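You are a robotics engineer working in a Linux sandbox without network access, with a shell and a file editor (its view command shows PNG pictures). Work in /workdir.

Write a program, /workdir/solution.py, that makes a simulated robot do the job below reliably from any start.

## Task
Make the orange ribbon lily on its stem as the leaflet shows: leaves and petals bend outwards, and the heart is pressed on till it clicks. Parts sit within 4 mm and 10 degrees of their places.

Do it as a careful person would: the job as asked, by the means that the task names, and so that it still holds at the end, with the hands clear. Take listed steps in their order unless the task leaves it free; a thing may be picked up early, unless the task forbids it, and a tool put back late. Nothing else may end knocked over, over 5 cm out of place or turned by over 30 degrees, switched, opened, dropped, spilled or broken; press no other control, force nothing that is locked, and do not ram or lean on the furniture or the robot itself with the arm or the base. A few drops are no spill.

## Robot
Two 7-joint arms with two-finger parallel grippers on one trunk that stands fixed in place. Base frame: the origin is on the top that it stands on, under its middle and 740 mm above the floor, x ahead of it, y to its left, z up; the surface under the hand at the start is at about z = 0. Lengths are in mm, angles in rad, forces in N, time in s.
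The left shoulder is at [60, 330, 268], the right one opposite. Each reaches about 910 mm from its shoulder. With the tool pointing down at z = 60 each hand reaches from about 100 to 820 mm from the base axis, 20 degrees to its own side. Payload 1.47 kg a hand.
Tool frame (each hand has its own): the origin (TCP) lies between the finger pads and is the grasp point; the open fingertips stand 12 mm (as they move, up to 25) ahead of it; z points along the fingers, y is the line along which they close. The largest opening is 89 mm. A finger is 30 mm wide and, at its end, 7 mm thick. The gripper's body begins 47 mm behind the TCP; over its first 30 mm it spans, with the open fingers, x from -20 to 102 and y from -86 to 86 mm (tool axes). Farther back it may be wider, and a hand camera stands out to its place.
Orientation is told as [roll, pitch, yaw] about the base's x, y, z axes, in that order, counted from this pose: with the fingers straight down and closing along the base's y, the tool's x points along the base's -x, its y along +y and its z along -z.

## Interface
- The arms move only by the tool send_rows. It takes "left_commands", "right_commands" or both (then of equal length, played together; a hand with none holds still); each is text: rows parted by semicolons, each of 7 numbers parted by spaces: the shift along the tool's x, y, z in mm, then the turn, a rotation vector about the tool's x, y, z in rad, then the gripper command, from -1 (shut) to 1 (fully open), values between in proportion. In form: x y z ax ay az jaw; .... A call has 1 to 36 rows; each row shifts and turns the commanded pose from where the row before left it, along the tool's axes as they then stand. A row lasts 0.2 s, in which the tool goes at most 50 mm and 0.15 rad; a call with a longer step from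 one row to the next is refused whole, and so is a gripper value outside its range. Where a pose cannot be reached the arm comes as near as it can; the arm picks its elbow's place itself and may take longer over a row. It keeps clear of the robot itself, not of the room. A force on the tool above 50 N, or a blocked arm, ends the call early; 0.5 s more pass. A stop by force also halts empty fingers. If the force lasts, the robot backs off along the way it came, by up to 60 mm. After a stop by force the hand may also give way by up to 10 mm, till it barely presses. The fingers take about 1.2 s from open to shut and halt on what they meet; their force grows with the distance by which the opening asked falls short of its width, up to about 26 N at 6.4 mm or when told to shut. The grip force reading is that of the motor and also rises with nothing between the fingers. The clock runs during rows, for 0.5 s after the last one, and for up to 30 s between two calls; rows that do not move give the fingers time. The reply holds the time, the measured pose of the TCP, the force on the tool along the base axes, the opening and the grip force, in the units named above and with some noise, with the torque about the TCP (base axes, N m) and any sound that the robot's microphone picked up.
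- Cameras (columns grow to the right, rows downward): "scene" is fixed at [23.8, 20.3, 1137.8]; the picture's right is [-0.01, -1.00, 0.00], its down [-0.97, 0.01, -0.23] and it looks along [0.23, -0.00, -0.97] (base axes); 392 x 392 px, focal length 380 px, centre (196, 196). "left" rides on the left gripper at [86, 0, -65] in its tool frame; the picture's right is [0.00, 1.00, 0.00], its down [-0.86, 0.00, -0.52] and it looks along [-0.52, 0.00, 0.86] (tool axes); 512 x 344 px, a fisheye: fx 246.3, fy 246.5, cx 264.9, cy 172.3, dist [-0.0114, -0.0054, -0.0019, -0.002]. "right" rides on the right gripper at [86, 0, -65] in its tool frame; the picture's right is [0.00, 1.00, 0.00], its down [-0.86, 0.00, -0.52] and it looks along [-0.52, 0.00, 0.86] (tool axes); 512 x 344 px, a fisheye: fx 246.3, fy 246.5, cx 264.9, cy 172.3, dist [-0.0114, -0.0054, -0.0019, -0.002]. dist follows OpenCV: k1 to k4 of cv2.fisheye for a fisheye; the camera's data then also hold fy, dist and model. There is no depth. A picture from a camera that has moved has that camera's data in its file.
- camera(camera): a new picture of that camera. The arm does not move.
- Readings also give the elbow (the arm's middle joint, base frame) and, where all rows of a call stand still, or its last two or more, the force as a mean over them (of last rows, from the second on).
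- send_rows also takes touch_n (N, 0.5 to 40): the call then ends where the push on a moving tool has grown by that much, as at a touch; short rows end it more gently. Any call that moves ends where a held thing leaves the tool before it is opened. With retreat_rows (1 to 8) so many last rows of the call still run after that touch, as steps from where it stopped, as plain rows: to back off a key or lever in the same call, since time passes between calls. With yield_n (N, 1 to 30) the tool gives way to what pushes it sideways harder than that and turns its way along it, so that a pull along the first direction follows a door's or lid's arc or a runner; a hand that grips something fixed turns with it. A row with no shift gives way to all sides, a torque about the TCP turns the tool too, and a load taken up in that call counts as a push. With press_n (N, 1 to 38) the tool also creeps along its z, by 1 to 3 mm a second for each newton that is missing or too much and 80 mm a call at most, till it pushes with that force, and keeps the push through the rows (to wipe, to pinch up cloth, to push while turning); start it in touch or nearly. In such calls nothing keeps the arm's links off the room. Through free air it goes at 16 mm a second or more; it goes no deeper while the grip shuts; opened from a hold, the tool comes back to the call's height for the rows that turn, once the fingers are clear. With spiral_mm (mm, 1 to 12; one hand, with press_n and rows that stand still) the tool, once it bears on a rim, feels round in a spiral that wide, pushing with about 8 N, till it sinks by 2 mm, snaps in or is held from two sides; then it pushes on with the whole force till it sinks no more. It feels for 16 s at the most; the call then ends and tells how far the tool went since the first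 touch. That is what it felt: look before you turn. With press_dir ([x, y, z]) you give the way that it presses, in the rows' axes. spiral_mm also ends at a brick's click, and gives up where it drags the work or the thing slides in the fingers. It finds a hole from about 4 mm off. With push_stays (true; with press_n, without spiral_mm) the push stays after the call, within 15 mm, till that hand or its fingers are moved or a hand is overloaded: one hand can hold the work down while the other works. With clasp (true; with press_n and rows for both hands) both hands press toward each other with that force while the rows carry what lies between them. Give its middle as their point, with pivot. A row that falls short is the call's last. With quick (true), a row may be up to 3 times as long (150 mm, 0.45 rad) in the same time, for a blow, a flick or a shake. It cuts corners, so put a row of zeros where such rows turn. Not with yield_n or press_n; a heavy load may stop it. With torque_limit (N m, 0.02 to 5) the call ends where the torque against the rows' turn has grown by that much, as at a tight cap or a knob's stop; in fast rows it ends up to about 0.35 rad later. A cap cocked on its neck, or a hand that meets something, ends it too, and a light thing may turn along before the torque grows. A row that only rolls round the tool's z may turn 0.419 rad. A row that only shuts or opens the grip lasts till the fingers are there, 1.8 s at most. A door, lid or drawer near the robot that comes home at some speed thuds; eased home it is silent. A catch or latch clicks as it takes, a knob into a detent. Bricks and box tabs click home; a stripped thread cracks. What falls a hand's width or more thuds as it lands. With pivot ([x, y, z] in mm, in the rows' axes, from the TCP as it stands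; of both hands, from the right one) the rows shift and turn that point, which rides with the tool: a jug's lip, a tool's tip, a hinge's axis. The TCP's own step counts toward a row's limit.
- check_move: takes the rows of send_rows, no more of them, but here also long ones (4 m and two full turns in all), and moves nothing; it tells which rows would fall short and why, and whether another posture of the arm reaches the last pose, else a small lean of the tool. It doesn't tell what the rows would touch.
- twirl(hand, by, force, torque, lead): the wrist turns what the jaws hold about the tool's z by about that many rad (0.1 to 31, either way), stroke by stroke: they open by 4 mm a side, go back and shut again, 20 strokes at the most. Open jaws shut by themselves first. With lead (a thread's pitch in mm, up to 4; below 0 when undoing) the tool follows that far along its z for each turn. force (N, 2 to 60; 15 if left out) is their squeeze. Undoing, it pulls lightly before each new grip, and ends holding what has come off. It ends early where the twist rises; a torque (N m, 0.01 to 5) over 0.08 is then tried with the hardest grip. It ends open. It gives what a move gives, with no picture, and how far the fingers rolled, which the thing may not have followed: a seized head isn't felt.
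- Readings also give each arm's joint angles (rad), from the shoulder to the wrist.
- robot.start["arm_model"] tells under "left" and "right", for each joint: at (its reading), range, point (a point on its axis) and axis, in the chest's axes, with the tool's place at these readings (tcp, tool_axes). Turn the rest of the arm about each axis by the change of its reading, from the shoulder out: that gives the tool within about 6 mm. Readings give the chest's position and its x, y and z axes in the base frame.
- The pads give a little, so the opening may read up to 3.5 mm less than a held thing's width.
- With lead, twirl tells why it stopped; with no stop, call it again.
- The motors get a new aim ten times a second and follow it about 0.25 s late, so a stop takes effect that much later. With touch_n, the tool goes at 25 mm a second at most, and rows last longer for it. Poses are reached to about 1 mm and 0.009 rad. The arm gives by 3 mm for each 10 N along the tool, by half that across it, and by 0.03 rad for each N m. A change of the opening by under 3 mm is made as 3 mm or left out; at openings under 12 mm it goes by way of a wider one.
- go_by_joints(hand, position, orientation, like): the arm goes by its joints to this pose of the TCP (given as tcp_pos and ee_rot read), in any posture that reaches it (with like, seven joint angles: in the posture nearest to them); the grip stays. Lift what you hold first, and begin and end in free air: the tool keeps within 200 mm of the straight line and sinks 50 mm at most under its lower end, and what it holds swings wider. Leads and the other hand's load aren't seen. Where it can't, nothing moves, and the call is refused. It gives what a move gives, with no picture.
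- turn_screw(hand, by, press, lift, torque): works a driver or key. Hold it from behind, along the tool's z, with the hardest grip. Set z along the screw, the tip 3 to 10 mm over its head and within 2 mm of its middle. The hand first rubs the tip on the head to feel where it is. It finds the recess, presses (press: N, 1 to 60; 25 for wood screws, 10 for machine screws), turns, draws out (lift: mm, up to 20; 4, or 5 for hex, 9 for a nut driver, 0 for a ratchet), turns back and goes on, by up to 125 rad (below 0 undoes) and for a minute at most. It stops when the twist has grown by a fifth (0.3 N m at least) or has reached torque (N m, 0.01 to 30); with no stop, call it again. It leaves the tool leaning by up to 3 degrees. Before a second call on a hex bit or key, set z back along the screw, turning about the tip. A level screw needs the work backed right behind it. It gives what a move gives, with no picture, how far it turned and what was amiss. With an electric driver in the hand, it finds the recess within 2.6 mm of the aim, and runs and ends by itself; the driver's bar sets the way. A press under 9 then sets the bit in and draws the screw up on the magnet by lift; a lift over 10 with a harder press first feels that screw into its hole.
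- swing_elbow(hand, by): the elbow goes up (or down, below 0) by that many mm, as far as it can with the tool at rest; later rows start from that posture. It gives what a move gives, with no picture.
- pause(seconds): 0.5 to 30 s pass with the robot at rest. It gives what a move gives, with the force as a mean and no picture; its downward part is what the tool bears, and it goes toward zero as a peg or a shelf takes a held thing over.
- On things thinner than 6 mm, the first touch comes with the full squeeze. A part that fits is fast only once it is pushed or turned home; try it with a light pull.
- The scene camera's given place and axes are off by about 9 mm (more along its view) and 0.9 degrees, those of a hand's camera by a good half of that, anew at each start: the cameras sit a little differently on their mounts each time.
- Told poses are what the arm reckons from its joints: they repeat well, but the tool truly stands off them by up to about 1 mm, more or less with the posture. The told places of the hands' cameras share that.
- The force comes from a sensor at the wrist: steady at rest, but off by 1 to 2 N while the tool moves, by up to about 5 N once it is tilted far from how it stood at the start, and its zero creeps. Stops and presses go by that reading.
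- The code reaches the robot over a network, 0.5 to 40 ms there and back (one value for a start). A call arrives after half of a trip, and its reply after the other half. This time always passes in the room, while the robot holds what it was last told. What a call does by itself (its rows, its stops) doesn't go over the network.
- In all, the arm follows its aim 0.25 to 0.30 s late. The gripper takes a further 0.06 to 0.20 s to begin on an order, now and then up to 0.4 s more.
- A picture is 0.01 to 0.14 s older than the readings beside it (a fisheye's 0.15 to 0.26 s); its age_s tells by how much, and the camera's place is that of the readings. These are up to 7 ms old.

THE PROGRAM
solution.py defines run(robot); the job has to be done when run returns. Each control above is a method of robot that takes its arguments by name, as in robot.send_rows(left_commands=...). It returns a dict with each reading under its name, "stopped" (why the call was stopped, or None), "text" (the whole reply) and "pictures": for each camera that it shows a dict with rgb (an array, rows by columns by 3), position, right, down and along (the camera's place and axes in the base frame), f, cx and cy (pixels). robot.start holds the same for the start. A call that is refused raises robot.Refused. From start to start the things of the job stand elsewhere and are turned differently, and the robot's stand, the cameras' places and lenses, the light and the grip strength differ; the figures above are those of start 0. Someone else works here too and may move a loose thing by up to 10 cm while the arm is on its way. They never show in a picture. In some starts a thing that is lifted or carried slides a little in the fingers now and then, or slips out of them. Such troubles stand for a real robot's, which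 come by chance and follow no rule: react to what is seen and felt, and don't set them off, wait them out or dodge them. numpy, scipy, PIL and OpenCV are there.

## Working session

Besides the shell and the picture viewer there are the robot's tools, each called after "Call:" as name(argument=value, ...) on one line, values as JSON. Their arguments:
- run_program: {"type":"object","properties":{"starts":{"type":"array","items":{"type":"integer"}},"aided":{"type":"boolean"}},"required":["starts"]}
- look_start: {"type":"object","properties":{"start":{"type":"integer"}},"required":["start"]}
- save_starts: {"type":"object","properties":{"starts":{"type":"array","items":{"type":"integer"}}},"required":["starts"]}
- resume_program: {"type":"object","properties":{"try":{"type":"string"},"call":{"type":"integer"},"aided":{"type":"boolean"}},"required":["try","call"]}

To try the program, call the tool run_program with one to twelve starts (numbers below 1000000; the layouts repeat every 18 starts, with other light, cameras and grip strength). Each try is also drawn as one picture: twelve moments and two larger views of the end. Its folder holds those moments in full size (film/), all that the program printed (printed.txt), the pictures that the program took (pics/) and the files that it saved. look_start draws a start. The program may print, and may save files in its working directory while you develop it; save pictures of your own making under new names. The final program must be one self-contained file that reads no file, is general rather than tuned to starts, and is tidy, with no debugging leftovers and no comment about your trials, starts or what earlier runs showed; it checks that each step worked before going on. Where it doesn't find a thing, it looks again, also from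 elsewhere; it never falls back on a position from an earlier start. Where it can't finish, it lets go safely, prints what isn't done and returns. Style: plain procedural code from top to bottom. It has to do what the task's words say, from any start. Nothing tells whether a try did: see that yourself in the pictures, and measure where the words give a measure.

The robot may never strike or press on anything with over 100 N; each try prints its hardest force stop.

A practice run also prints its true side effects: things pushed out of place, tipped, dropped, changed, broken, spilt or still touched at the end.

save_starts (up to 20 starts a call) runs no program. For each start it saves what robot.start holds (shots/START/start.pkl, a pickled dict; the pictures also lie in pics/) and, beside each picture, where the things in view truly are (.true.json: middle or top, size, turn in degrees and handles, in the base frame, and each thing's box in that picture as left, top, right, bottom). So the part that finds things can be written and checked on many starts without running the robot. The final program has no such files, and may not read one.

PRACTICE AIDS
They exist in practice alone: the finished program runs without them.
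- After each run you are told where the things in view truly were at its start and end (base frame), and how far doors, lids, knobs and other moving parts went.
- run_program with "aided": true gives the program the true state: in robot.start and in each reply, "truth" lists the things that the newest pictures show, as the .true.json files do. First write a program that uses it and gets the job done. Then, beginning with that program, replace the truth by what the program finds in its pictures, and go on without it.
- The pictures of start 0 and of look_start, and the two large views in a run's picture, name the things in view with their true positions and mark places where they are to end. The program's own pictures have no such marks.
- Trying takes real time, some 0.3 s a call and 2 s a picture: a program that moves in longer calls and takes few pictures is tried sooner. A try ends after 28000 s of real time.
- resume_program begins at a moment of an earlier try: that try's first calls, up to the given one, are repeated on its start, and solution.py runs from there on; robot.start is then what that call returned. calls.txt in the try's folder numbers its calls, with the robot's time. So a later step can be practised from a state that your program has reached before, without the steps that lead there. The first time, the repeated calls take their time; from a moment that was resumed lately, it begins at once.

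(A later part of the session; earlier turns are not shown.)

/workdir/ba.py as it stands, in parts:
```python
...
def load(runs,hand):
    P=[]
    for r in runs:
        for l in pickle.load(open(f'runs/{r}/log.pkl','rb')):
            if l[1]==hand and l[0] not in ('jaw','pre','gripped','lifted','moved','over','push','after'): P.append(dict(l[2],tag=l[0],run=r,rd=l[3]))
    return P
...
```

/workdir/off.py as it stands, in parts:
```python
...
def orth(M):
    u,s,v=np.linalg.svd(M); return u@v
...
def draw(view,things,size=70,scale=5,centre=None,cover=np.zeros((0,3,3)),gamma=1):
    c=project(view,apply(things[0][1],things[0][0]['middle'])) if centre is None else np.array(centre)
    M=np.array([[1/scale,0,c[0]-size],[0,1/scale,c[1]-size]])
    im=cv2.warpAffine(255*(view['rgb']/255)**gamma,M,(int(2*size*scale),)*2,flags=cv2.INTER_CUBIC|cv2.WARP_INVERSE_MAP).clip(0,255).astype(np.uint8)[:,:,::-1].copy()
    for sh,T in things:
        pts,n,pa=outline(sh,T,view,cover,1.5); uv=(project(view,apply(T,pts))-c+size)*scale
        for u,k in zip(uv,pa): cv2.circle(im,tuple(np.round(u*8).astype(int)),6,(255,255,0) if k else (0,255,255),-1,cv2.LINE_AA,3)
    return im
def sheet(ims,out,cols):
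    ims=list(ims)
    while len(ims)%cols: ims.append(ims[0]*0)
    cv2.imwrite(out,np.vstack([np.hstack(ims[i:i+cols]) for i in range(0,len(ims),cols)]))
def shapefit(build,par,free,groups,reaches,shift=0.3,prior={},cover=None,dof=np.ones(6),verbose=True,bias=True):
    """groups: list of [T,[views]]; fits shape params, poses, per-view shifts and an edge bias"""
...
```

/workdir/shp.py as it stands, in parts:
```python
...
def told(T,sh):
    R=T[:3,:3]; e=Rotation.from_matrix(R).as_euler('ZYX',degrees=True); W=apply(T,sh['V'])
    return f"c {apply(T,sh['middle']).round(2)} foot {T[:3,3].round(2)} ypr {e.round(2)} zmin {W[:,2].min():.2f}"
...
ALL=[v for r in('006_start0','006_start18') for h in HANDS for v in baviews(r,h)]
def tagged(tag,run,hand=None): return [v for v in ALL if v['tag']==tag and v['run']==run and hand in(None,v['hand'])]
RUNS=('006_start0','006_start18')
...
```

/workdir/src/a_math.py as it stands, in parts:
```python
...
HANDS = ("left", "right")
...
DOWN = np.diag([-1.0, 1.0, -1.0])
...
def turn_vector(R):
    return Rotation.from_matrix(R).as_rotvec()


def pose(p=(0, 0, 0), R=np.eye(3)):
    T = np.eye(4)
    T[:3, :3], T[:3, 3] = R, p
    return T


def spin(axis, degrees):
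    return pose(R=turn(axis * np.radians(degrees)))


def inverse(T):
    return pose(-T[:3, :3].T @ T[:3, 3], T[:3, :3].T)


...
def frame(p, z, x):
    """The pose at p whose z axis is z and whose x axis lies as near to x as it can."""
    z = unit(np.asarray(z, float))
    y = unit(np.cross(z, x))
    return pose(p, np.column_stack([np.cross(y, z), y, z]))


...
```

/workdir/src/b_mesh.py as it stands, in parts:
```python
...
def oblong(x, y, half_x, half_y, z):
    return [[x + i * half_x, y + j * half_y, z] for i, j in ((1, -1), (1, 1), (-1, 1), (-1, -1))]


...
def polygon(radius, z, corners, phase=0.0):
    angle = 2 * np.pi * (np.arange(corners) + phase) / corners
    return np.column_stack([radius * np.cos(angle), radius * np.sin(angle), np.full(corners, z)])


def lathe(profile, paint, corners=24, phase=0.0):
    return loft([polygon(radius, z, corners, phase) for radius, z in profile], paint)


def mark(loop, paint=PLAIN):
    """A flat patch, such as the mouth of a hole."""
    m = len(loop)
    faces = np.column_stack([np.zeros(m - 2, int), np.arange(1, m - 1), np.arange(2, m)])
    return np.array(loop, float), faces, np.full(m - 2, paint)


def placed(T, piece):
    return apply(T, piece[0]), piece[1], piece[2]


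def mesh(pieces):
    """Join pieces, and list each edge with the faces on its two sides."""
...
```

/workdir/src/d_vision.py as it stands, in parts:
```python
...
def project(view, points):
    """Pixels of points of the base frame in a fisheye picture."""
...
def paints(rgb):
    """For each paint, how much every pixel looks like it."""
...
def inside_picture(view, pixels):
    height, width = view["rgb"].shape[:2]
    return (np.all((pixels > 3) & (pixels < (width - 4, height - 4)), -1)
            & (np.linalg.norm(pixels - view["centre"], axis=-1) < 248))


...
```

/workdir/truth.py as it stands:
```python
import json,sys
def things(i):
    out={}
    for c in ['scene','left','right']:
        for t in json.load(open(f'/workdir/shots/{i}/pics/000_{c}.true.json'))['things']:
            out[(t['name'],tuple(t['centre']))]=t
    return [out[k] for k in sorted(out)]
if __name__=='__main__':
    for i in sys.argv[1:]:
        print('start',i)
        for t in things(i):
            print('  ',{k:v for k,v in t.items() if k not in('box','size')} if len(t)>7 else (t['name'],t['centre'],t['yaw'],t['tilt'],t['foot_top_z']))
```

View /workdir/v/a.png

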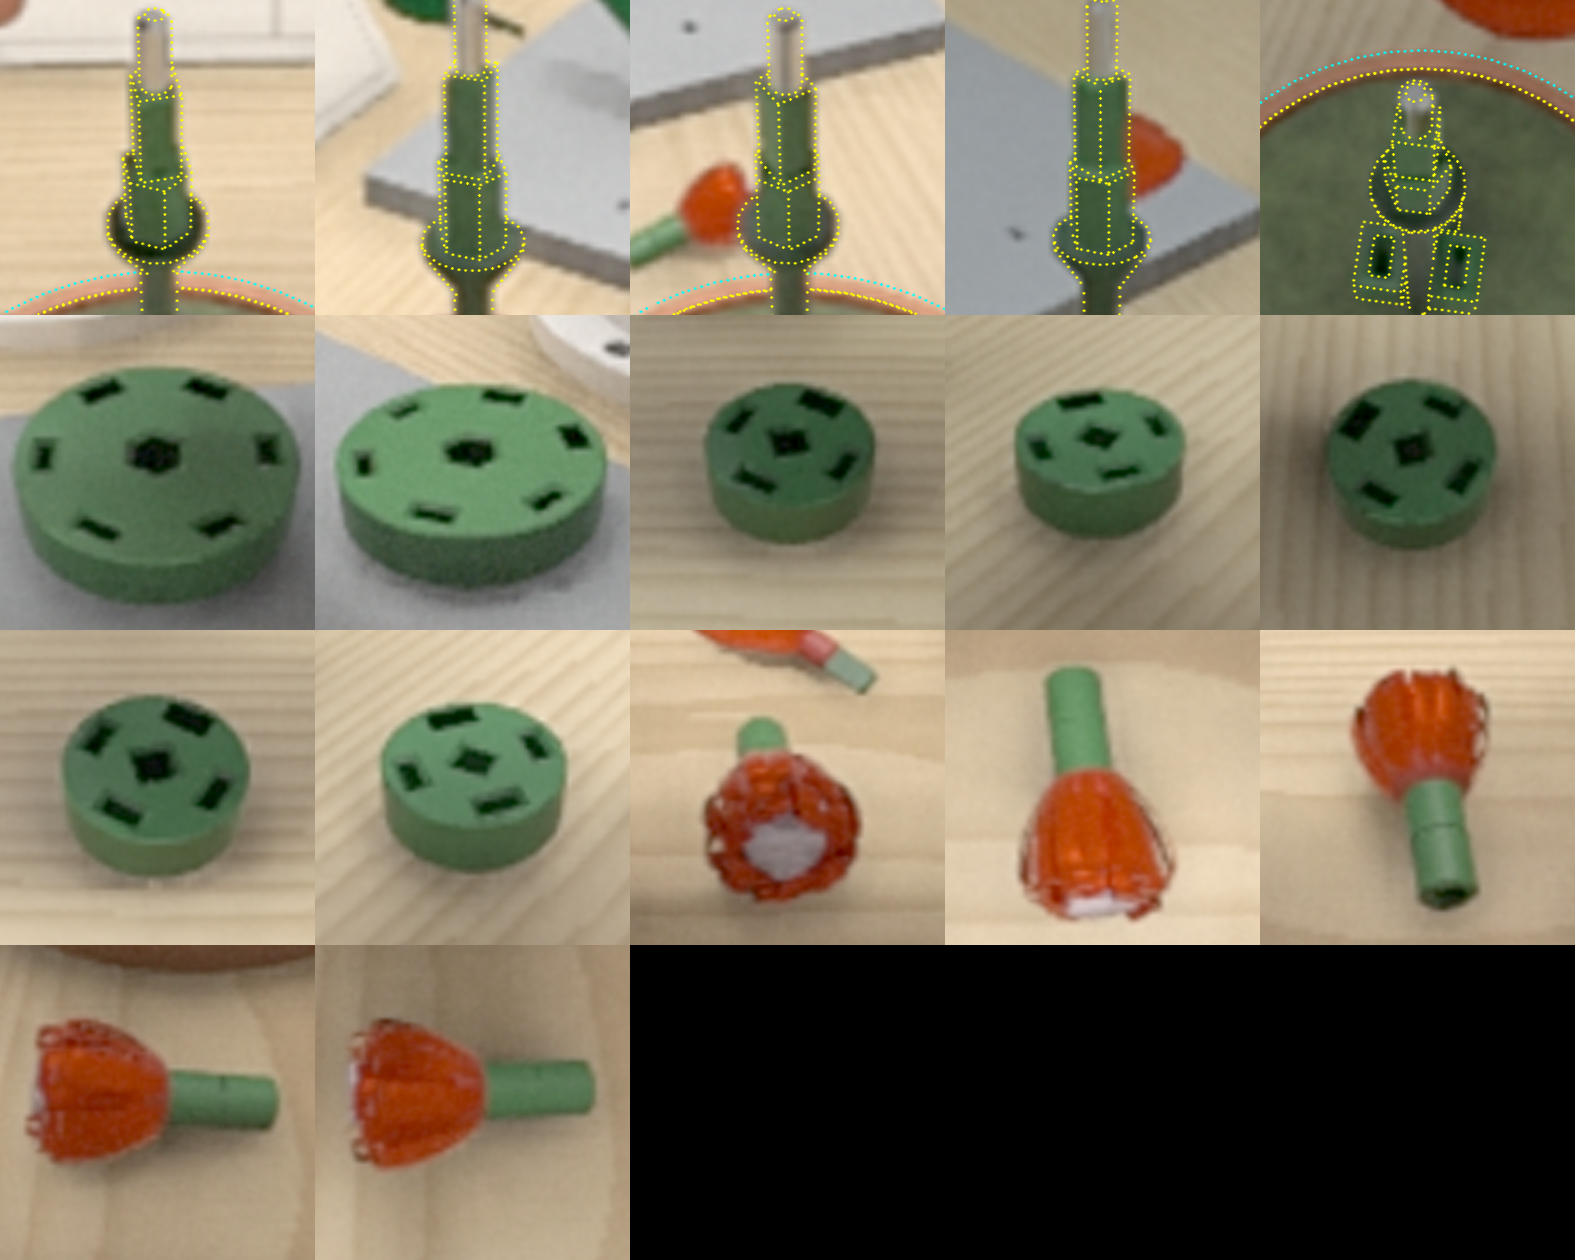

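```bash
cd /workdir && cat >> shp.py <<'E'
def ring(p):
    n=p['n']; out=[lathe([(p['R'],0),(p['R'],p['h'])],GREEN,36),mark(polygon(p['rh'],p['h']+.05,n,.5 if n==6 else 0))]
    return out+[placed(spin(Z,360/n*k),mark(oblong(p['r'],0,p['sx'],p['sy'],p['h']+.05))) for k in range(n)]
def heart(p):
    return [lathe([(p['rt'],0),(p['rt'],p['z0']+1)],GREEN,16),lathe([(p['r0'],p['z0']),(p['r1'],p['z0']+4),(p['r2'],p['z0']+10),(p['r3'],p['z0']+16),(p['r4'],p['z1']-2),(p['r5'],p['z1'])],RED,16)]
E
cat > t.py <<'E'
from shp import *
ims=[]; out={}
p=dict(n=6,R=23,h=13,rh=5,r=18,sx=1.8,sy=3.8); G=[[pose([186,359,13])@spin(Z,92),tagged('lring',r)] for r in RUNS]
for g in G: print(len(g[1]))
shapefit(ring,p,[],G,[6,5,4,3],dof=np.array([0,0,1,1,1,0]),bias=False)
p=shapefit(ring,p,['R','h','rh','r','sx','sy'],G,[3,2,2,2,2],dof=np.array([0,0,1,1,1,0]),bias=False); sh=mesh(ring(p)); out['large']=p
for g in G: print(told(g[0],sh)); ims+=[draw(v,[(sh,g[0])],45,4,gamma=.6)[::-1,::-1] for v in g[1]]
p=dict(n=4,R=14.5,h=13,rh=4,r=10,sx=1.8,sy=3.8); G=[[pose([127,0,1])@spin(Z,14+45),tagged('sring',r)] for r in RUNS]
shapefit(ring,p,[],G,[6,5,4,3],dof=np.array([0,0,1,1,1,1]),bias=False)
p=shapefit(ring,p,['R','h','rh','r','sx','sy'],G,[3,2,2,2,2],dof=np.array([0,0,1,1,1,1]),bias=False); sh=mesh(ring(p)); out['small']=p
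for g in G: print(told(g[0],sh)); ims+=[draw(v,[(sh,g[0])],45,4,gamma=.6)[::-1,::-1] for v in g[1]]
p=dict(rt=4.5,z0=20,r0=5,r1=8.5,r2=10.5,r3=11.5,r4=10,r5=8,z1=42); G=[[frame([262,-37,4],[1,.05,.15],Z),tagged('heart',r)] for r in RUNS]
shapefit(heart,p,[],G,[12,10,8,6,5,4,3],bias=False)
p=shapefit(heart,p,list(p),G,[4,3,3,2,2,2],bias=False); sh=mesh(heart(p)); out['heart']=p
for g in G: print(told(g[0],sh),g[0][:3,2]); 
ims+=[draw(v,[(sh,G[0][0])],45,4,gamma=.6)[::-1,::-1] for v in G[0][1]]
pickle.dump(out,open('par_rest.pkl','wb'))
sheet(ims,'v/a.png',4)
E
time python t.py
```

```text
1
1
med 0.487 bias 0.0 
med 0.304 bias 0.0 R=22.618(0.10) h=13.253(0.34) rh=4.913(0.16) r=17.747(0.11) sx=1.621(0.08) sy=3.704(0.12)
c [187.38 358.95  19.65] foot [187.38 358.95  13.  ] ypr [91.42  0.    0.  ] zmin 13.00
c [186.83 359.94  19.65] foot [186.83 359.94  13.  ] ypr [91.8  0.   0. ] zmin 13.00
med 0.496 bias 0.0 
med 0.311 bias 0.0 R=14.494(0.03) h=9.667(0.10) rh=4.049(0.11) r=10.203(0.05) sx=1.593(0.05) sy=3.772(0.08)
c [125.97   0.61   8.72] foot [125.97   0.61   3.86] ypr [59.02  0.    0.  ] zmin 3.86
c [127.27  -0.43   8.21] foot [127.27  -0.43   3.35] ypr [58.81  0.    0.  ] zmin 3.35
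med 1.191 bias 0.0 
med 0.932 bias 0.0 rt=4.736(0.13) z0=19.890(0.36) r0=4.960(0.56) r1=8.460(0.31) r2=10.549(0.26) r3=11.672(0.39) r4=10.507(0.38) r5=7.867(0.99) z1=41.412(0.30)
c [283.54 -36.24   7.94] foot [263.44 -36.75   3.01] ypr [173.64 -76.1    7.6 ] zmin -1.59 [0.97092443 0.02479333 0.23809879]
c [283.59 -36.27   7.77] foot [263.52 -37.02   2.72] ypr [168.13 -75.48  13.59] zmin -1.87 [0.96916645 0.03628315 0.24372098]
real	0m4.076s
user	0m2.915s
sys	0m1.328s
```

View /workdir/v/a.png

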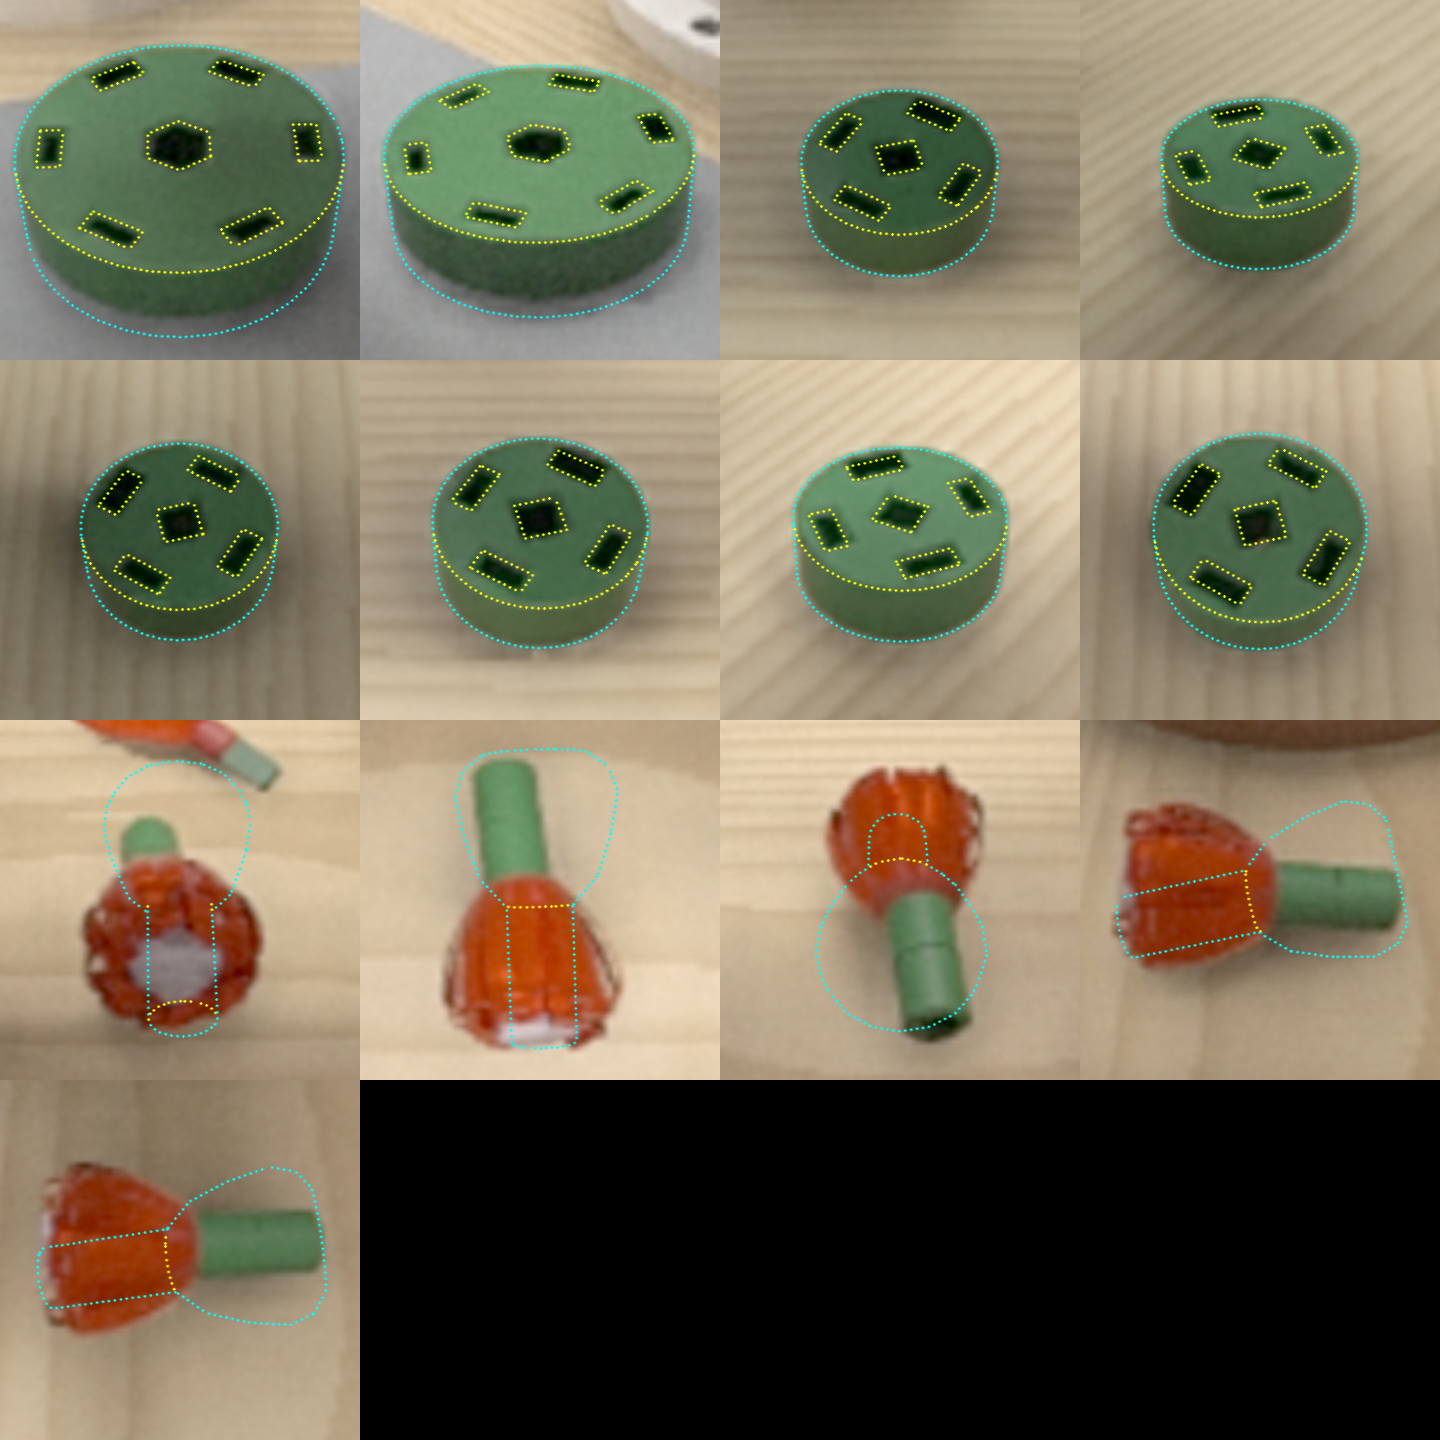

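```bash
cd /workdir && cat > t.py <<'E'
from shp import *
ims=[]; out=pickle.load(open('par_rest.pkl','rb'))
p=dict(rt=4.2,z0=20,r0=5,r1=8.5,r2=10.5,r3=11.5,r4=10,r5=8,z1=40); G=[[frame([302,-34,3],[-1,-.05,.15],Z),tagged('heart',r)] for r in RUNS]
shapefit(heart,p,[],G,[12,10,8,6,5,4,3],bias=False)
p=shapefit(heart,p,list(p),G,[4,3,3,2,2,2],bias=False); sh=mesh(heart(p)); out['heart']=p
for g in G: print(told(g[0],sh),g[0][:3,2]); 
ims+=[draw(v,[(sh,G[0][0])],45,3.5,gamma=.6)[::-1,::-1] for v in G[0][1]]
pickle.dump(out,open('par_rest.pkl','wb'))
for c in([187,359,20],[127,0,7]):
    c=np.array(c,float); L=[]
    for v in ALL:
        d=v['camera'][:3,3]-c
        if inside_picture(v,project(v,c)) and np.linalg.norm(d)<330 and inside_picture(v,project(v,c)+[0,15]): L.append((d[2]/np.linalg.norm(d),np.linalg.norm(d),v))
    L.sort(key=lambda a:a[0])
    for e,d,v in L[:5]:
        s=int(7500/d); ims.append(cv2.resize(draw(v,[],s,160/s,gamma=.6,centre=project(v,c))[::-1,::-1],(315,315))); print(round(e,2),round(d))
sheet(ims,'v/a.png',5)
E
time python t.py; python truth.py 14 8 | grep ring
```

```text
med 0.942 bias 0.0 
med 0.33 bias 0.0 rt=4.925(0.02) z0=19.634(0.13) r0=5.599(0.18) r1=8.638(0.09) r2=10.660(0.08) r3=11.922(0.07) r4=11.376(0.09) r5=9.264(0.28) z1=39.969(0.11)
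c [284.55 -33.74   7.18] foot [303.96 -30.84   3.44] ypr [ -3.1  -79.    11.39] zmin -1.60 [-0.97154211 -0.14527531  0.1870856 ]
c [284.39 -34.09   7.33] foot [303.8  -31.19   3.53] ypr [ -6.91 -78.62  15.13] zmin -1.37 [-0.97088204 -0.14526165  0.1904918 ]
0.21 275
0.22 274
0.27 243
0.39 256
0.4 255
0.34 290
0.35 290
0.36 285
0.37 283
0.39 237
   ('large petal ring', [448.0, 178.0, 21.0], -140.0, 0, [14.0, 27.0])
   ('small petal ring', [251.0, 436.0, 7.0], 151.0, 180, [0.0, 13.0])
   ('large petal ring', [472.0, 147.0, 7.0], 4.0, 0, [0.0, 13.0])
   ('small petal ring', [222.0, 195.0, 14.0], -3.0, 90, [-6.0, 35.0])
real	0m3.179s
user	0m2.100s
sys	0m1.284s
```

View /workdir/v/a.png

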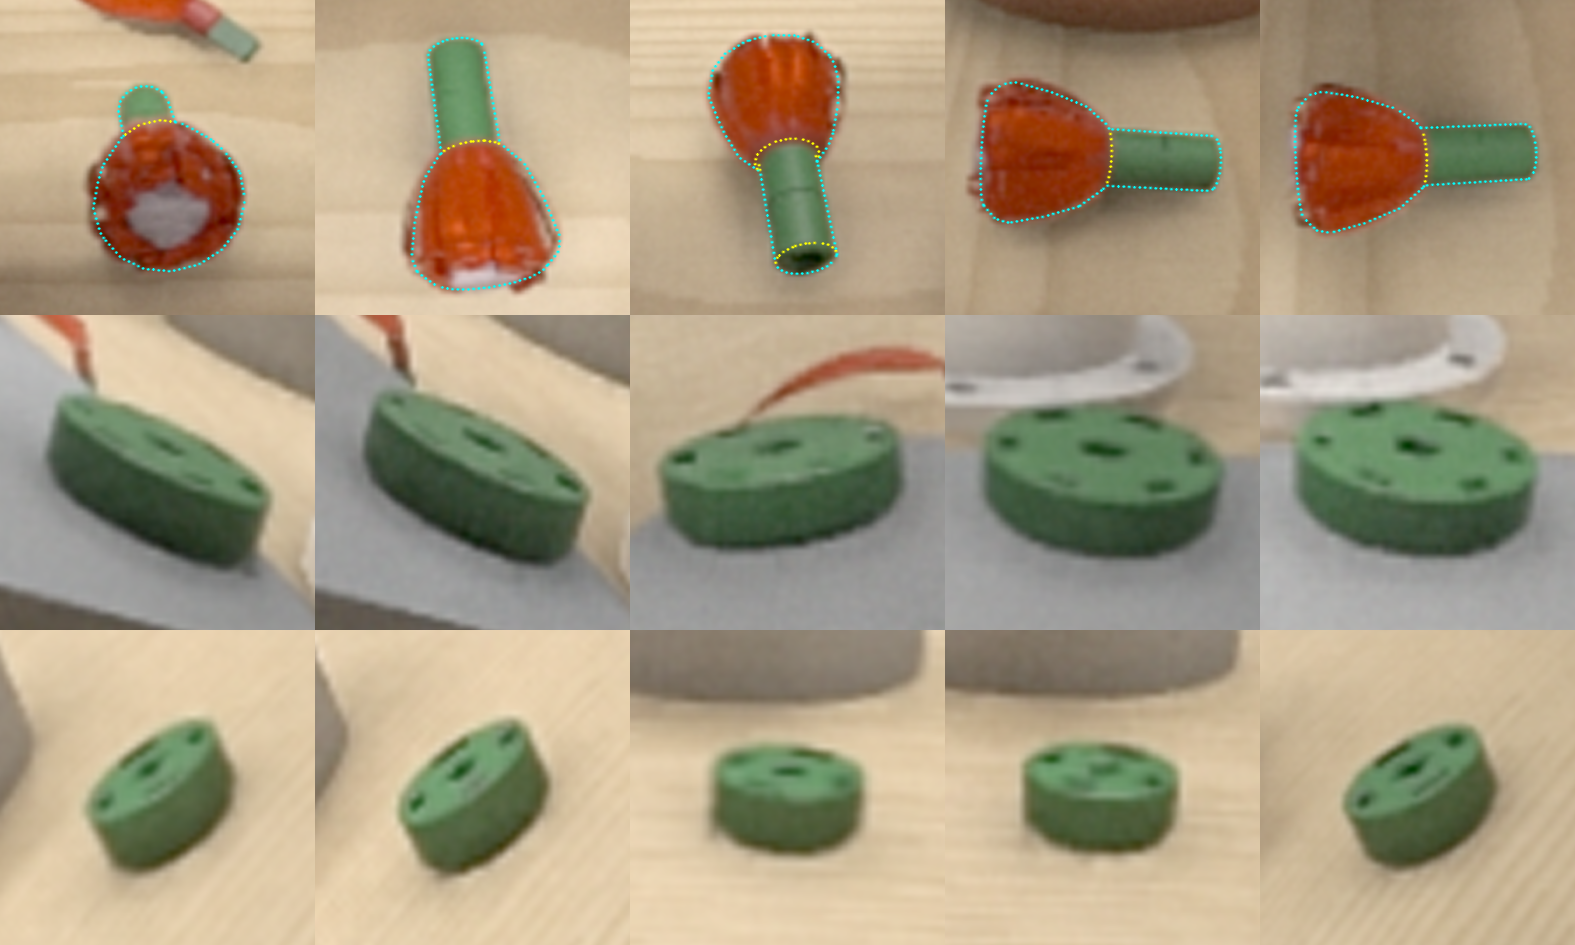

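```bash
cd /workdir && cat > t.py <<'E'
from shp import *
def rpy(r): return Rotation.from_euler('xyz',r).as_matrix()@DOWN
ims=[]
for r in RUNS:
  for h in HANDS:
    V=[v for v in ALL if v['run']==r and v['hand']==h]
    M=[inverse(pose(v['rd'][h+'_tcp_pos'],rpy(v['rd'][h+'_ee_rot'])))@v['told'] for v in V]
    Mm=pose(np.mean([m[:3,3] for m in M],0),orth(np.mean([m[:3,:3] for m in M],0)))
    print(r,h,Mm[:3,3].round(2),np.std([m[:3,3] for m in M],0).round(2),np.std([turn_vector(Mm[:3,:3].T@m[:3,:3]) for m in M],0).round(4),'true',(Mm@V[0]['mount'])[:3,3].round(2),(Mm@V[0]['mount'])[:3,2].round(4))
    v=dict(V[0]); v['rgb']=np.percentile([w['rgb'] for w in V],70,axis=0).astype(np.float32); v['camera']=Mm@V[0]['mount']; v['paint']=paints(v['rgb'])
    f=[box([-16,44.45+1.5,-26],[16,44.45+7,12],BLACK),box([-15,44.45,-26.4],[15,44.45+1.5,10.6],BLACK)]
    sh=mesh(f+[placed(spin(Z,180),q) for q in f])
    ims+=[draw(v,[(sh,np.eye(4))],65,3,gamma=.5,centre=project(v,np.array([0,s*52.,-8]))) for s in(-1,1)]
    pickle.dump(v,open(f'fv_{r}_{h}.pkl','wb'))
sheet(ims,'v/a.png',4)
C=pickle.load(open('runs/006_start0/calls.pkl','rb'))
for tag,r in C[40:400:12]:
    h=tag[1]; print(tag,r[h+'_tcp_pos'],np.degrees(r[h+'_ee_rot']).round(2),r[h+'_ee_rot'],r[h+'_force'])
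E
python t.py
```

```text
006_start0 left [ 8.636e+01  5.000e-02 -6.325e+01] [0.5  0.21 0.16] [0.0012 0.0008 0.0007] true [ 87.73  -1.62 -59.57] [-5.123e-01 -3.000e-04  8.588e-01]
006_start0 right [ 86.3    0.11 -65.55] [0.5  0.42 0.21] [0.0011 0.0009 0.0007] true [ 93.96   0.23 -68.54] [-0.5109 -0.0033  0.8596]
006_start18 left [ 8.637e+01 -5.000e-02 -6.340e+01] [0.45 0.2  0.18] [0.0014 0.0012 0.001 ] true [ 84.92  -2.55 -60.69] [-0.5186  0.0114  0.855 ]
006_start18 right [ 86.27  -0.1  -65.45] [0.44 0.4  0.21] [0.0014 0.0011 0.0009] true [ 78.36   4.48 -63.62] [-0.5139 -0.0021  0.8579]
('rows', 'left') [283.0, 54.1, 330.2] [   0.17   15.99 -109.89] [0.003, 0.279, -1.918] [-1.2, -0.1, 0.6]
('rows', 'left') [307.9, 315.1, 329.7] [ 0.   11.23  9.11] [0.0, 0.196, 0.159] [-0.7, 0.0, 0.6]
('rows', 'left') [317.1, 316.9, 330.1] [ 1.7000e-01 -2.3610e+01 -1.7109e+02] [0.003, -0.412, -2.986] [-1.1, 0.1, 0.3]
('rows', 'left') [345.7, 491.9, 70.5] [  0.11 -18.79  20.  ] [0.002, -0.328, 0.349] [-0.9, 0.1, 0.8]
('joints', 'left') [348.6, 512.9, 329.7] [1.1000e-01 6.0700e+00 1.1494e+02] [0.002, 0.106, 2.006] [-0.8, -0.3, 0.3]
('rows', 'left') [185.9, 359.2, 329.8] [  0.   -13.69 179.97] [0.0, -0.239, 3.141] [-0.9, -0.1, 0.9]
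('joints', 'left') [271.6, -35.8, 330.0] [ -0.11 -18.62  -0.11] [-0.002, -0.325, -0.002] [-0.8, 0.1, 0.7]
('rows', 'left') [299.9, 300.1, 330.1] [-0.11 -0.11  0.11] [-0.002, -0.002, 0.002] [-0.7, 0.1, 0.6]
('rows', 'right') [345.2, 30.0, 220.3] [  0.11 -13.69  -0.17] [0.002, -0.239, -0.003] [-0.5, 0.1, 0.3]
('rows', 'right') [457.4, 29.5, 329.8] [   0.     26.18 -179.91] [0.0, 0.457, -3.14] [-1.0, -0.1, 0.3]
('rows', 'right') [291.4, 79.6, 330.2] [  0.    -8.59 -59.99] [0.0, -0.15, -1.047] [-0.4, 0.4, 0.4]
('rows', 'right') [249.1, -175.7, 117.9] [  0.06 -23.89 -45.26] [0.001, -0.417, -0.79] [-0.1, 0.3, 0.6]
('joints', 'right') [426.7, -194.7, 329.9] [ 0.17 41.2  -0.06] [0.003, 0.719, -0.001] [1.1, 0.1, 0.0]
('rows', 'right') [376.2, -255.1, 116.9] [  0.11 -33.69  90.18] [0.002, -0.588, 1.574] [-0.5, -0.7, -0.2]
('joints', 'right') [299.9, -441.3, 329.9] [  0.11 -18.79  89.78] [0.002, -0.328, 1.567] [-0.2, -0.2, 0.0]
('joints', 'right') [486.6, -248.4, 329.8] [  0.23 -13.81   0.11] [0.004, -0.241, 0.002] [-0.5, 0.0, 0.5]
('rows', 'right') [90.3, -0.3, 330.0] [ 1.1000e-01  2.6130e+01 -1.7991e+02] [0.002, 0.456, -3.14] [-0.7, 0.2, 0.5]
```

View /workdir/v/a.png

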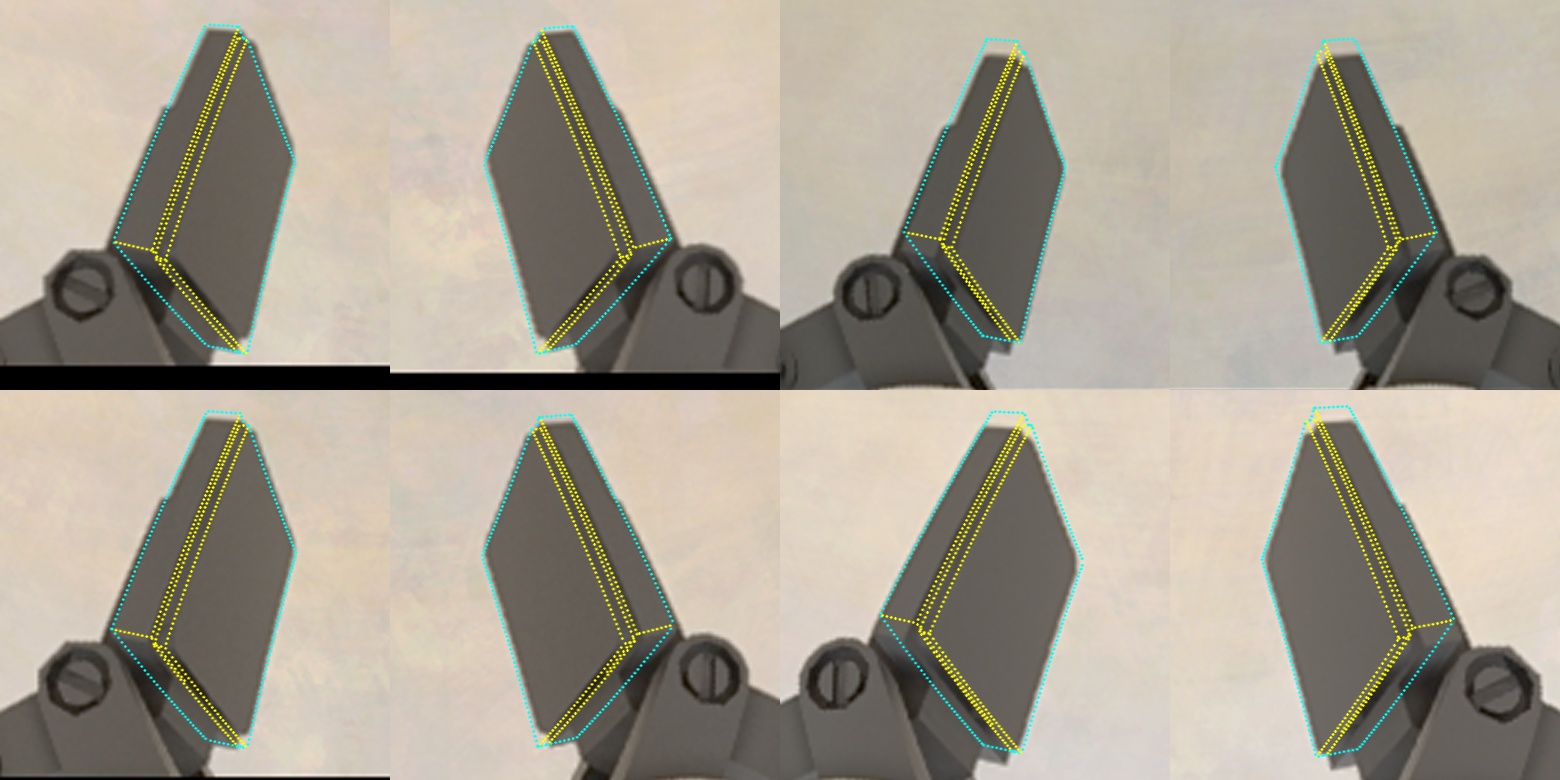

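```bash
cd /workdir && cat x3.py | head -50; cut -c1-150 runs/005_start0/printed.txt | head -90
```

```text
def run(robot):
    init(robot)
    def show(tag,r,h='left'): print(tag,r[h+'_tcp_pos'],r[h+'_ee_rot'],r[h+'_joint angles'],r['time_s'])
    show('s',robot.start)
    for i in range(14): show('x',send('left',[[0.2,0,0,0,0,0,1]]))
    for i in range(8): show('-x',send('left',[[-0.2,0,0,0,0,0,1]]))
    for i in range(8): show('yz',send('left',[[0,0.25,0.15,0,0,0,1]]))
    for i in range(10): show('ay',send('left',[[0,0,0,0,0.002,0,1]]))
    for i in range(6): show('az',send('left',[[0,0,0,0,0,0.003,1]]))
    show('big',send('left',[[0,0,0,0,0.1,0.1,1]]*4))
    for i in range(10): show('x',send('left',[[0.25,0,0,0,0,0,1]]))
    for i in range(2): show('0',send('left',[[0,0,0,0,0,0,1]]*2))
    r=robot.go_by_joints(hand='left',position=[400.3,250.6,300.2],orientation=[0.1,0.203,1.0]); print(r['text'])
    for i in range(4): show('x',send('left',[[0.25,0,0,0,0,0,1]]))
    try: r=robot.go_by_joints(hand='left',position=[400.3,250.6,300.2],orientation=[0.1,0.203,-2.0],like=[0.5,-0.3,0,1.5,0,1.5,1.0]); print(r['text'])
    except robot.Refused as e: print('REF',e)
    try: r=robot.go_by_joints(hand='left',position=[100,330,300.2],orientation=[0,0,0]); print(r['text'])
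    except robot.Refused as e: print('REF',e)
s [366.7, 137.4, 361.1] [-0.002, 0.0, 0.002] [1.065, -0.424, -0.389, 2.037, -0.157, 1.503, -2.423] 0.0
x [366.7, 137.2, 361.1] [-0.002, 0.0, 0.002] [1.065, -0.424, -0.389, 2.037, -0.157, 1.503, -2.423] 0.8
x [366.7, 137.3, 361.1] [-0.002, 0.0, 0.002] [1.065, -0.424, -0.389, 2.037, -0.157, 1.503, -2.423] 1.5
x [366.7, 137.3, 361.1] [-0.002, 0.0, 0.002] [1.065, -0.424, -0.389, 2.037, -0.157, 1.503, -2.423] 2.3
x [365.6, 137.5, 361.2] [0.0, 0.0, 0.002] [1.065, -0.428, -0.387, 2.039, -0.157, 1.503, -2.421] 3.0
x [365.6, 137.5, 361.2] [-0.002, 0.0, 0.002] [1.065, -0.428, -0.387, 2.039, -0.157, 1.503, -2.421] 3.8
x [365.6, 137.5, 361.2] [-0.002, 0.0, 0.002] [1.065, -0.428, -0.387, 2.039, -0.157, 1.503, -2.421] 4.5
x [365.6, 137.5, 361.2] [-0.002, 0.0, 0.002] [1.065, -0.428, -0.387, 2.039, -0.157, 1.503, -2.421] 5.3
x [364.8, 137.3, 361.2] [-0.002, 0.0, 0.002] [1.065, -0.431, -0.384, 2.042, -0.157, 1.503, -2.417] 6.1
x [364.7, 137.4, 361.1] [-0.002, 0.0, 0.002] [1.065, -0.431, -0.386, 2.042, -0.157, 1.503, -2.419] 6.8
x [364.7, 137.4, 361.1] [-0.002, 0.0, 0.002] [1.065, -0.431, -0.386, 2.042, -0.157, 1.503, -2.419] 7.6
x [364.7, 137.4, 361.1] [-0.002, 0.0, 0.002] [1.065, -0.431, -0.386, 2.042, -0.157, 1.503, -2.419] 8.3
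x [364.7, 137.4, 361.1] [-0.002, 0.0, 0.002] [1.065, -0.431, -0.386, 2.042, -0.157, 1.503, -2.419] 9.1
x [363.6, 137.3, 361.2] [0.0, 0.0, 0.002] [1.065, -0.433, -0.382, 2.044, -0.157, 1.503, -2.416] 9.8
x [363.6, 137.4, 361.2] [-0.002, 0.0, 0.002] [1.065, -0.433, -0.384, 2.044, -0.157, 1.503, -2.416] 10.6
-x [363.7, 137.4, 361.2] [-0.002, 0.0, 0.002] [1.065, -0.433, -0.384, 2.044, -0.157, 1.503, -2.416] 11.3
-x [363.7, 137.4, 361.2] [-0.002, 0.0, 0.002] [1.065, -0.433, -0.384, 2.044, -0.157, 1.503, -2.416] 12.1
-x [364.9, 137.3, 361.0] [-0.002, 0.0, 0.002] [1.063, -0.431, -0.386, 2.042, -0.157, 1.503, -2.419] 12.8
-x [364.9, 137.3, 360.9] [-0.002, 0.0, 0.002] [1.063, -0.431, -0.386, 2.042, -0.157, 1.503, -2.419] 13.6
-x [364.9, 137.3, 361.0] [-0.002, 0.0, 0.002] [1.063, -0.431, -0.386, 2.042, -0.157, 1.503, -2.419] 14.3
-x [364.9, 137.3, 361.0] [-0.002, 0.0, 0.002] [1.063, -0.431, -0.386, 2.042, -0.157, 1.503, -2.419] 15.1
-x [364.9, 137.3, 361.0] [-0.002, 0.0, 0.002] [1.063, -0.431, -0.386, 2.042, -0.157, 1.503, -2.419] 15.9
-x [365.9, 137.6, 361.0] [-0.002, 0.0, 0.002] [1.063, -0.428, -0.387, 2.04, -0.157, 1.503, -2.421] 16.6
yz [365.9, 137.5, 361.0] [-0.002, 0.0, 0.002] [1.063, -0.428, -0.386, 2.04, -0.157, 1.503, -2.421] 17.4
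yz [365.9, 137.5, 361.0] [-0.002, 0.0, 0.002] [1.063, -0.428, -0.387, 2.04, -0.157, 1.503, -2.421] 18.1
yz [365.9, 137.5, 361.0] [-0.002, 0.0, 0.002] [1.063, -0.428, -0.386, 2.04, -0.157, 1.503, -2.421] 18.9
yz [365.9, 138.5, 360.7] [-0.002, 0.0, 0.002] [1.063, -0.429, -0.387, 2.042, -0.157, 1.503, -2.423] 19.6
yz [365.9, 138.4, 360.8] [-0.002, 0.0, 0.002] [1.063, -0.429, -0.387, 2.04, -0.157, 1.503, -2.423] 20.4
yz [365.9, 138.4, 360.8] [-0.002, 0.0, 0.002] [1.063, -0.429, -0.387, 2.042, -0.157, 1.503, -2.423] 21.1
yz [365.9, 138.4, 360.8] [-0.002, 0.0, 0.002] [1.063, -0.429, -0.387, 2.04, -0.157, 1.503, -2.423] 21.9
yz [365.9, 138.4, 360.8] [-0.002, 0.0, 0.002] [1.063, -0.429, -0.387, 2.04, -0.157, 1.503, -2.423] 22.6
ay [365.9, 138.4, 360.8] [-0.002, 0.0, 0.002] [1.063, -0.429, -0.387, 2.04, -0.157, 1.503, -2.423] 23.4
ay [365.9, 138.4, 360.8] [-0.002, 0.0, 0.002] [1.063, -0.429, -0.387, 2.04, -0.157, 1.503, -2.423] 24.1
ay [365.9, 138.9, 360.5] [-0.002, 0.009, 0.002] [1.063, -0.426, -0.391, 2.037, -0.152, 1.508, -2.426] 24.9
ay [365.8, 138.7, 360.4] [0.0, 0.009, 0.002] [1.063, -0.424, -0.391, 2.037, -0.152, 1.508, -2.426] 25.7
ay [365.8, 138.7, 360.4] [0.0, 0.009, 0.002] [1.063, -0.424, -0.391, 2.037, -0.152, 1.508, -2.426] 26.4
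ay [365.8, 138.7, 360.4] [0.0, 0.009, 0.002] [1.063, -0.424, -0.391, 2.037, -0.152, 1.508, -2.426] 27.2
ay [365.8, 138.7, 360.4] [-0.002, 0.009, 0.002] [1.063, -0.424, -0.391, 2.037, -0.152, 1.508, -2.426] 27.9
ay [365.8, 138.7, 360.4] [-0.002, 0.017, 0.002] [1.065, -0.419, -0.396, 2.03, -0.145, 1.515, -2.431] 28.7
ay [365.9, 138.7, 360.4] [0.0, 0.017, 0.002] [1.063, -0.419, -0.396, 2.03, -0.145, 1.515, -2.431] 29.4
ay [365.9, 138.7, 360.4] [0.0, 0.017, 0.002] [1.063, -0.419, -0.396, 2.03, -0.145, 1.515, -2.431] 30.2
az [365.9, 138.7, 360.4] [0.0, 0.017, 0.002] [1.063, -0.419, -0.396, 2.03, -0.145, 1.515, -2.431] 30.9
az [365.9, 138.7, 360.4] [0.0, 0.017, -0.007] [1.065, -0.419, -0.396, 2.03, -0.147, 1.515, -2.438] 31.7
az [365.9, 138.7, 360.4] [0.0, 0.017, -0.007] [1.065, -0.419, -0.396, 2.03, -0.147, 1.515, -2.44] 32.5
az [365.9, 138.7, 360.4] [0.0, 0.017, -0.007] [1.065, -0.419, -0.396, 2.03, -0.147, 1.515, -2.44] 33.2
az [365.9, 138.7, 360.3] [0.0, 0.017, -0.016] [1.066, -0.419, -0.398, 2.03, -0.147, 1.515, -2.447] 34.0
az [365.9, 138.7, 360.3] [0.0, 0.017, -0.016] [1.066, -0.419, -0.398, 2.03, -0.147, 1.515, -2.447] 34.7
big [365.3, 138.6, 360.4] [-0.094, 0.405, -0.44] [1.114, -0.063, -0.611, 1.695, 0.091, 1.894, -3.039] 36.1
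x [365.8, 138.6, 360.2] [-0.094, 0.405, -0.438] [1.112, -0.061, -0.611, 1.693, 0.093, 1.894, -3.04] 36.8
x [365.7, 138.6, 360.2] [-0.094, 0.405, -0.438] [1.112, -0.061, -0.611, 1.695, 0.093, 1.894, -3.039] 37.6
x [365.7, 138.6, 360.2] [-0.094, 0.405, -0.438] [1.112, -0.061, -0.611, 1.695, 0.093, 1.894, -3.039] 38.3
x [364.5, 139.5, 360.4] [-0.094, 0.405, -0.44] [1.112, -0.068, -0.609, 1.7, 0.089, 1.892, -3.037] 39.1
x [364.5, 139.6, 360.2] [-0.094, 0.405, -0.438] [1.112, -0.066, -0.609, 1.7, 0.089, 1.892, -3.037] 39.8
x [364.5, 139.6, 360.3] [-0.094, 0.405, -0.438] [1.112, -0.066, -0.609, 1.7, 0.089, 1.892, -3.037] 40.6
x [364.5, 139.6, 360.3] [-0.094, 0.405, -0.438] [1.112, -0.066, -0.609, 1.7, 0.089, 1.892, -3.037] 41.3
x [364.5, 139.6, 360.3] [-0.094, 0.405, -0.438] [1.112, -0.066, -0.609, 1.7, 0.089, 1.892, -3.037] 42.1
x [363.4, 139.7, 361.5] [-0.094, 0.405, -0.44] [1.114, -0.072, -0.607, 1.7, 0.089, 1.895, -3.035] 42.9
x [363.5, 139.7, 361.3] [-0.094, 0.405, -0.438] [1.114, -0.07, -0.607, 1.7, 0.089, 1.895, -3.035] 43.6
0 [363.5, 139.7, 361.4] [-0.094, 0.405, -0.438] [1.114, -0.07, -0.607, 1.7, 0.089, 1.895, -3.035] 44.6
0 [363.5, 139.7, 361.3] [-0.094, 0.405, -0.438] [1.114, -0.07, -0.607, 1.7, 0.089, 1.895, -3.035] 45.5
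time_s: 47.4
left_tcp_pos: [400.4, 250.1, 300.2]
left_ee_rot: [0.101, 0.203, 1.004]
left_force: [-0.7, 0.1, -0.2]
left_moment: [-0.01, -0.09, 0.01]
left_opening: 88.9
left_gripper_force: 0.0
left_joint angles: [0.14, -0.293, -0.005, 2.112, 0.138, 1.501, -2.035]
left_elbow: [26.0, 335.1, 564.0]
right_tcp_pos: [428.3, -173.4, 267.7]
right_ee_rot: [0.002, 0.0, 0.003]
right_force: [0.1, 0.0, 0.3]
right_moment: [-0.01, 0.03, 0.0]
right_opening: 88.9
right_gripper_force: 0.1
right_joint angles: [1.438, -0.44, -0.89, 2.18, -0.353, 1.267, -2.438]
right_elbow: [88.0, -428.9, 547.0]
chest position: [-0.2, 0.1, 268.2]
chest axes: [[1.0, 0.0001, 0.0], [-0.0001, 1.0, 0.0], [0.0, 0.0, 1.0]]
x [399.7, 250.6, 299.8] [0.101, 0.202, 1.0] [0.141, -0.295, -0.007, 2.115, 0.138, 1.499, -2.039] 48.1
x [399.7, 250.5, 299.8] [0.101, 0.202, 1.0] [0.141, -0.295, -0.007, 2.115, 0.138, 1.501, -2.039] 48.9
x [399.7, 250.5, 299.8] [0.101, 0.202, 1.0] [0.141, -0.295, -0.007, 2.115, 0.138, 1.501, -2.039] 49.6
x [399.7, 250.5, 299.8] [0.101, 0.202, 1.0] [0.141, -0.295, -0.007, 2.115, 0.138, 1.501, -2.039] 50.4
time_s: 55.4
left_tcp_pos: [400.2, 250.7, 299.8]
left_ee_rot: [0.101, 0.208, -2.0]
left_force: [-0.7, 0.0, 0.5]
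left_moment: [-0.01, -0.1, -0.02]
left_opening: 88.9
left_gripper_force: 0.2
```

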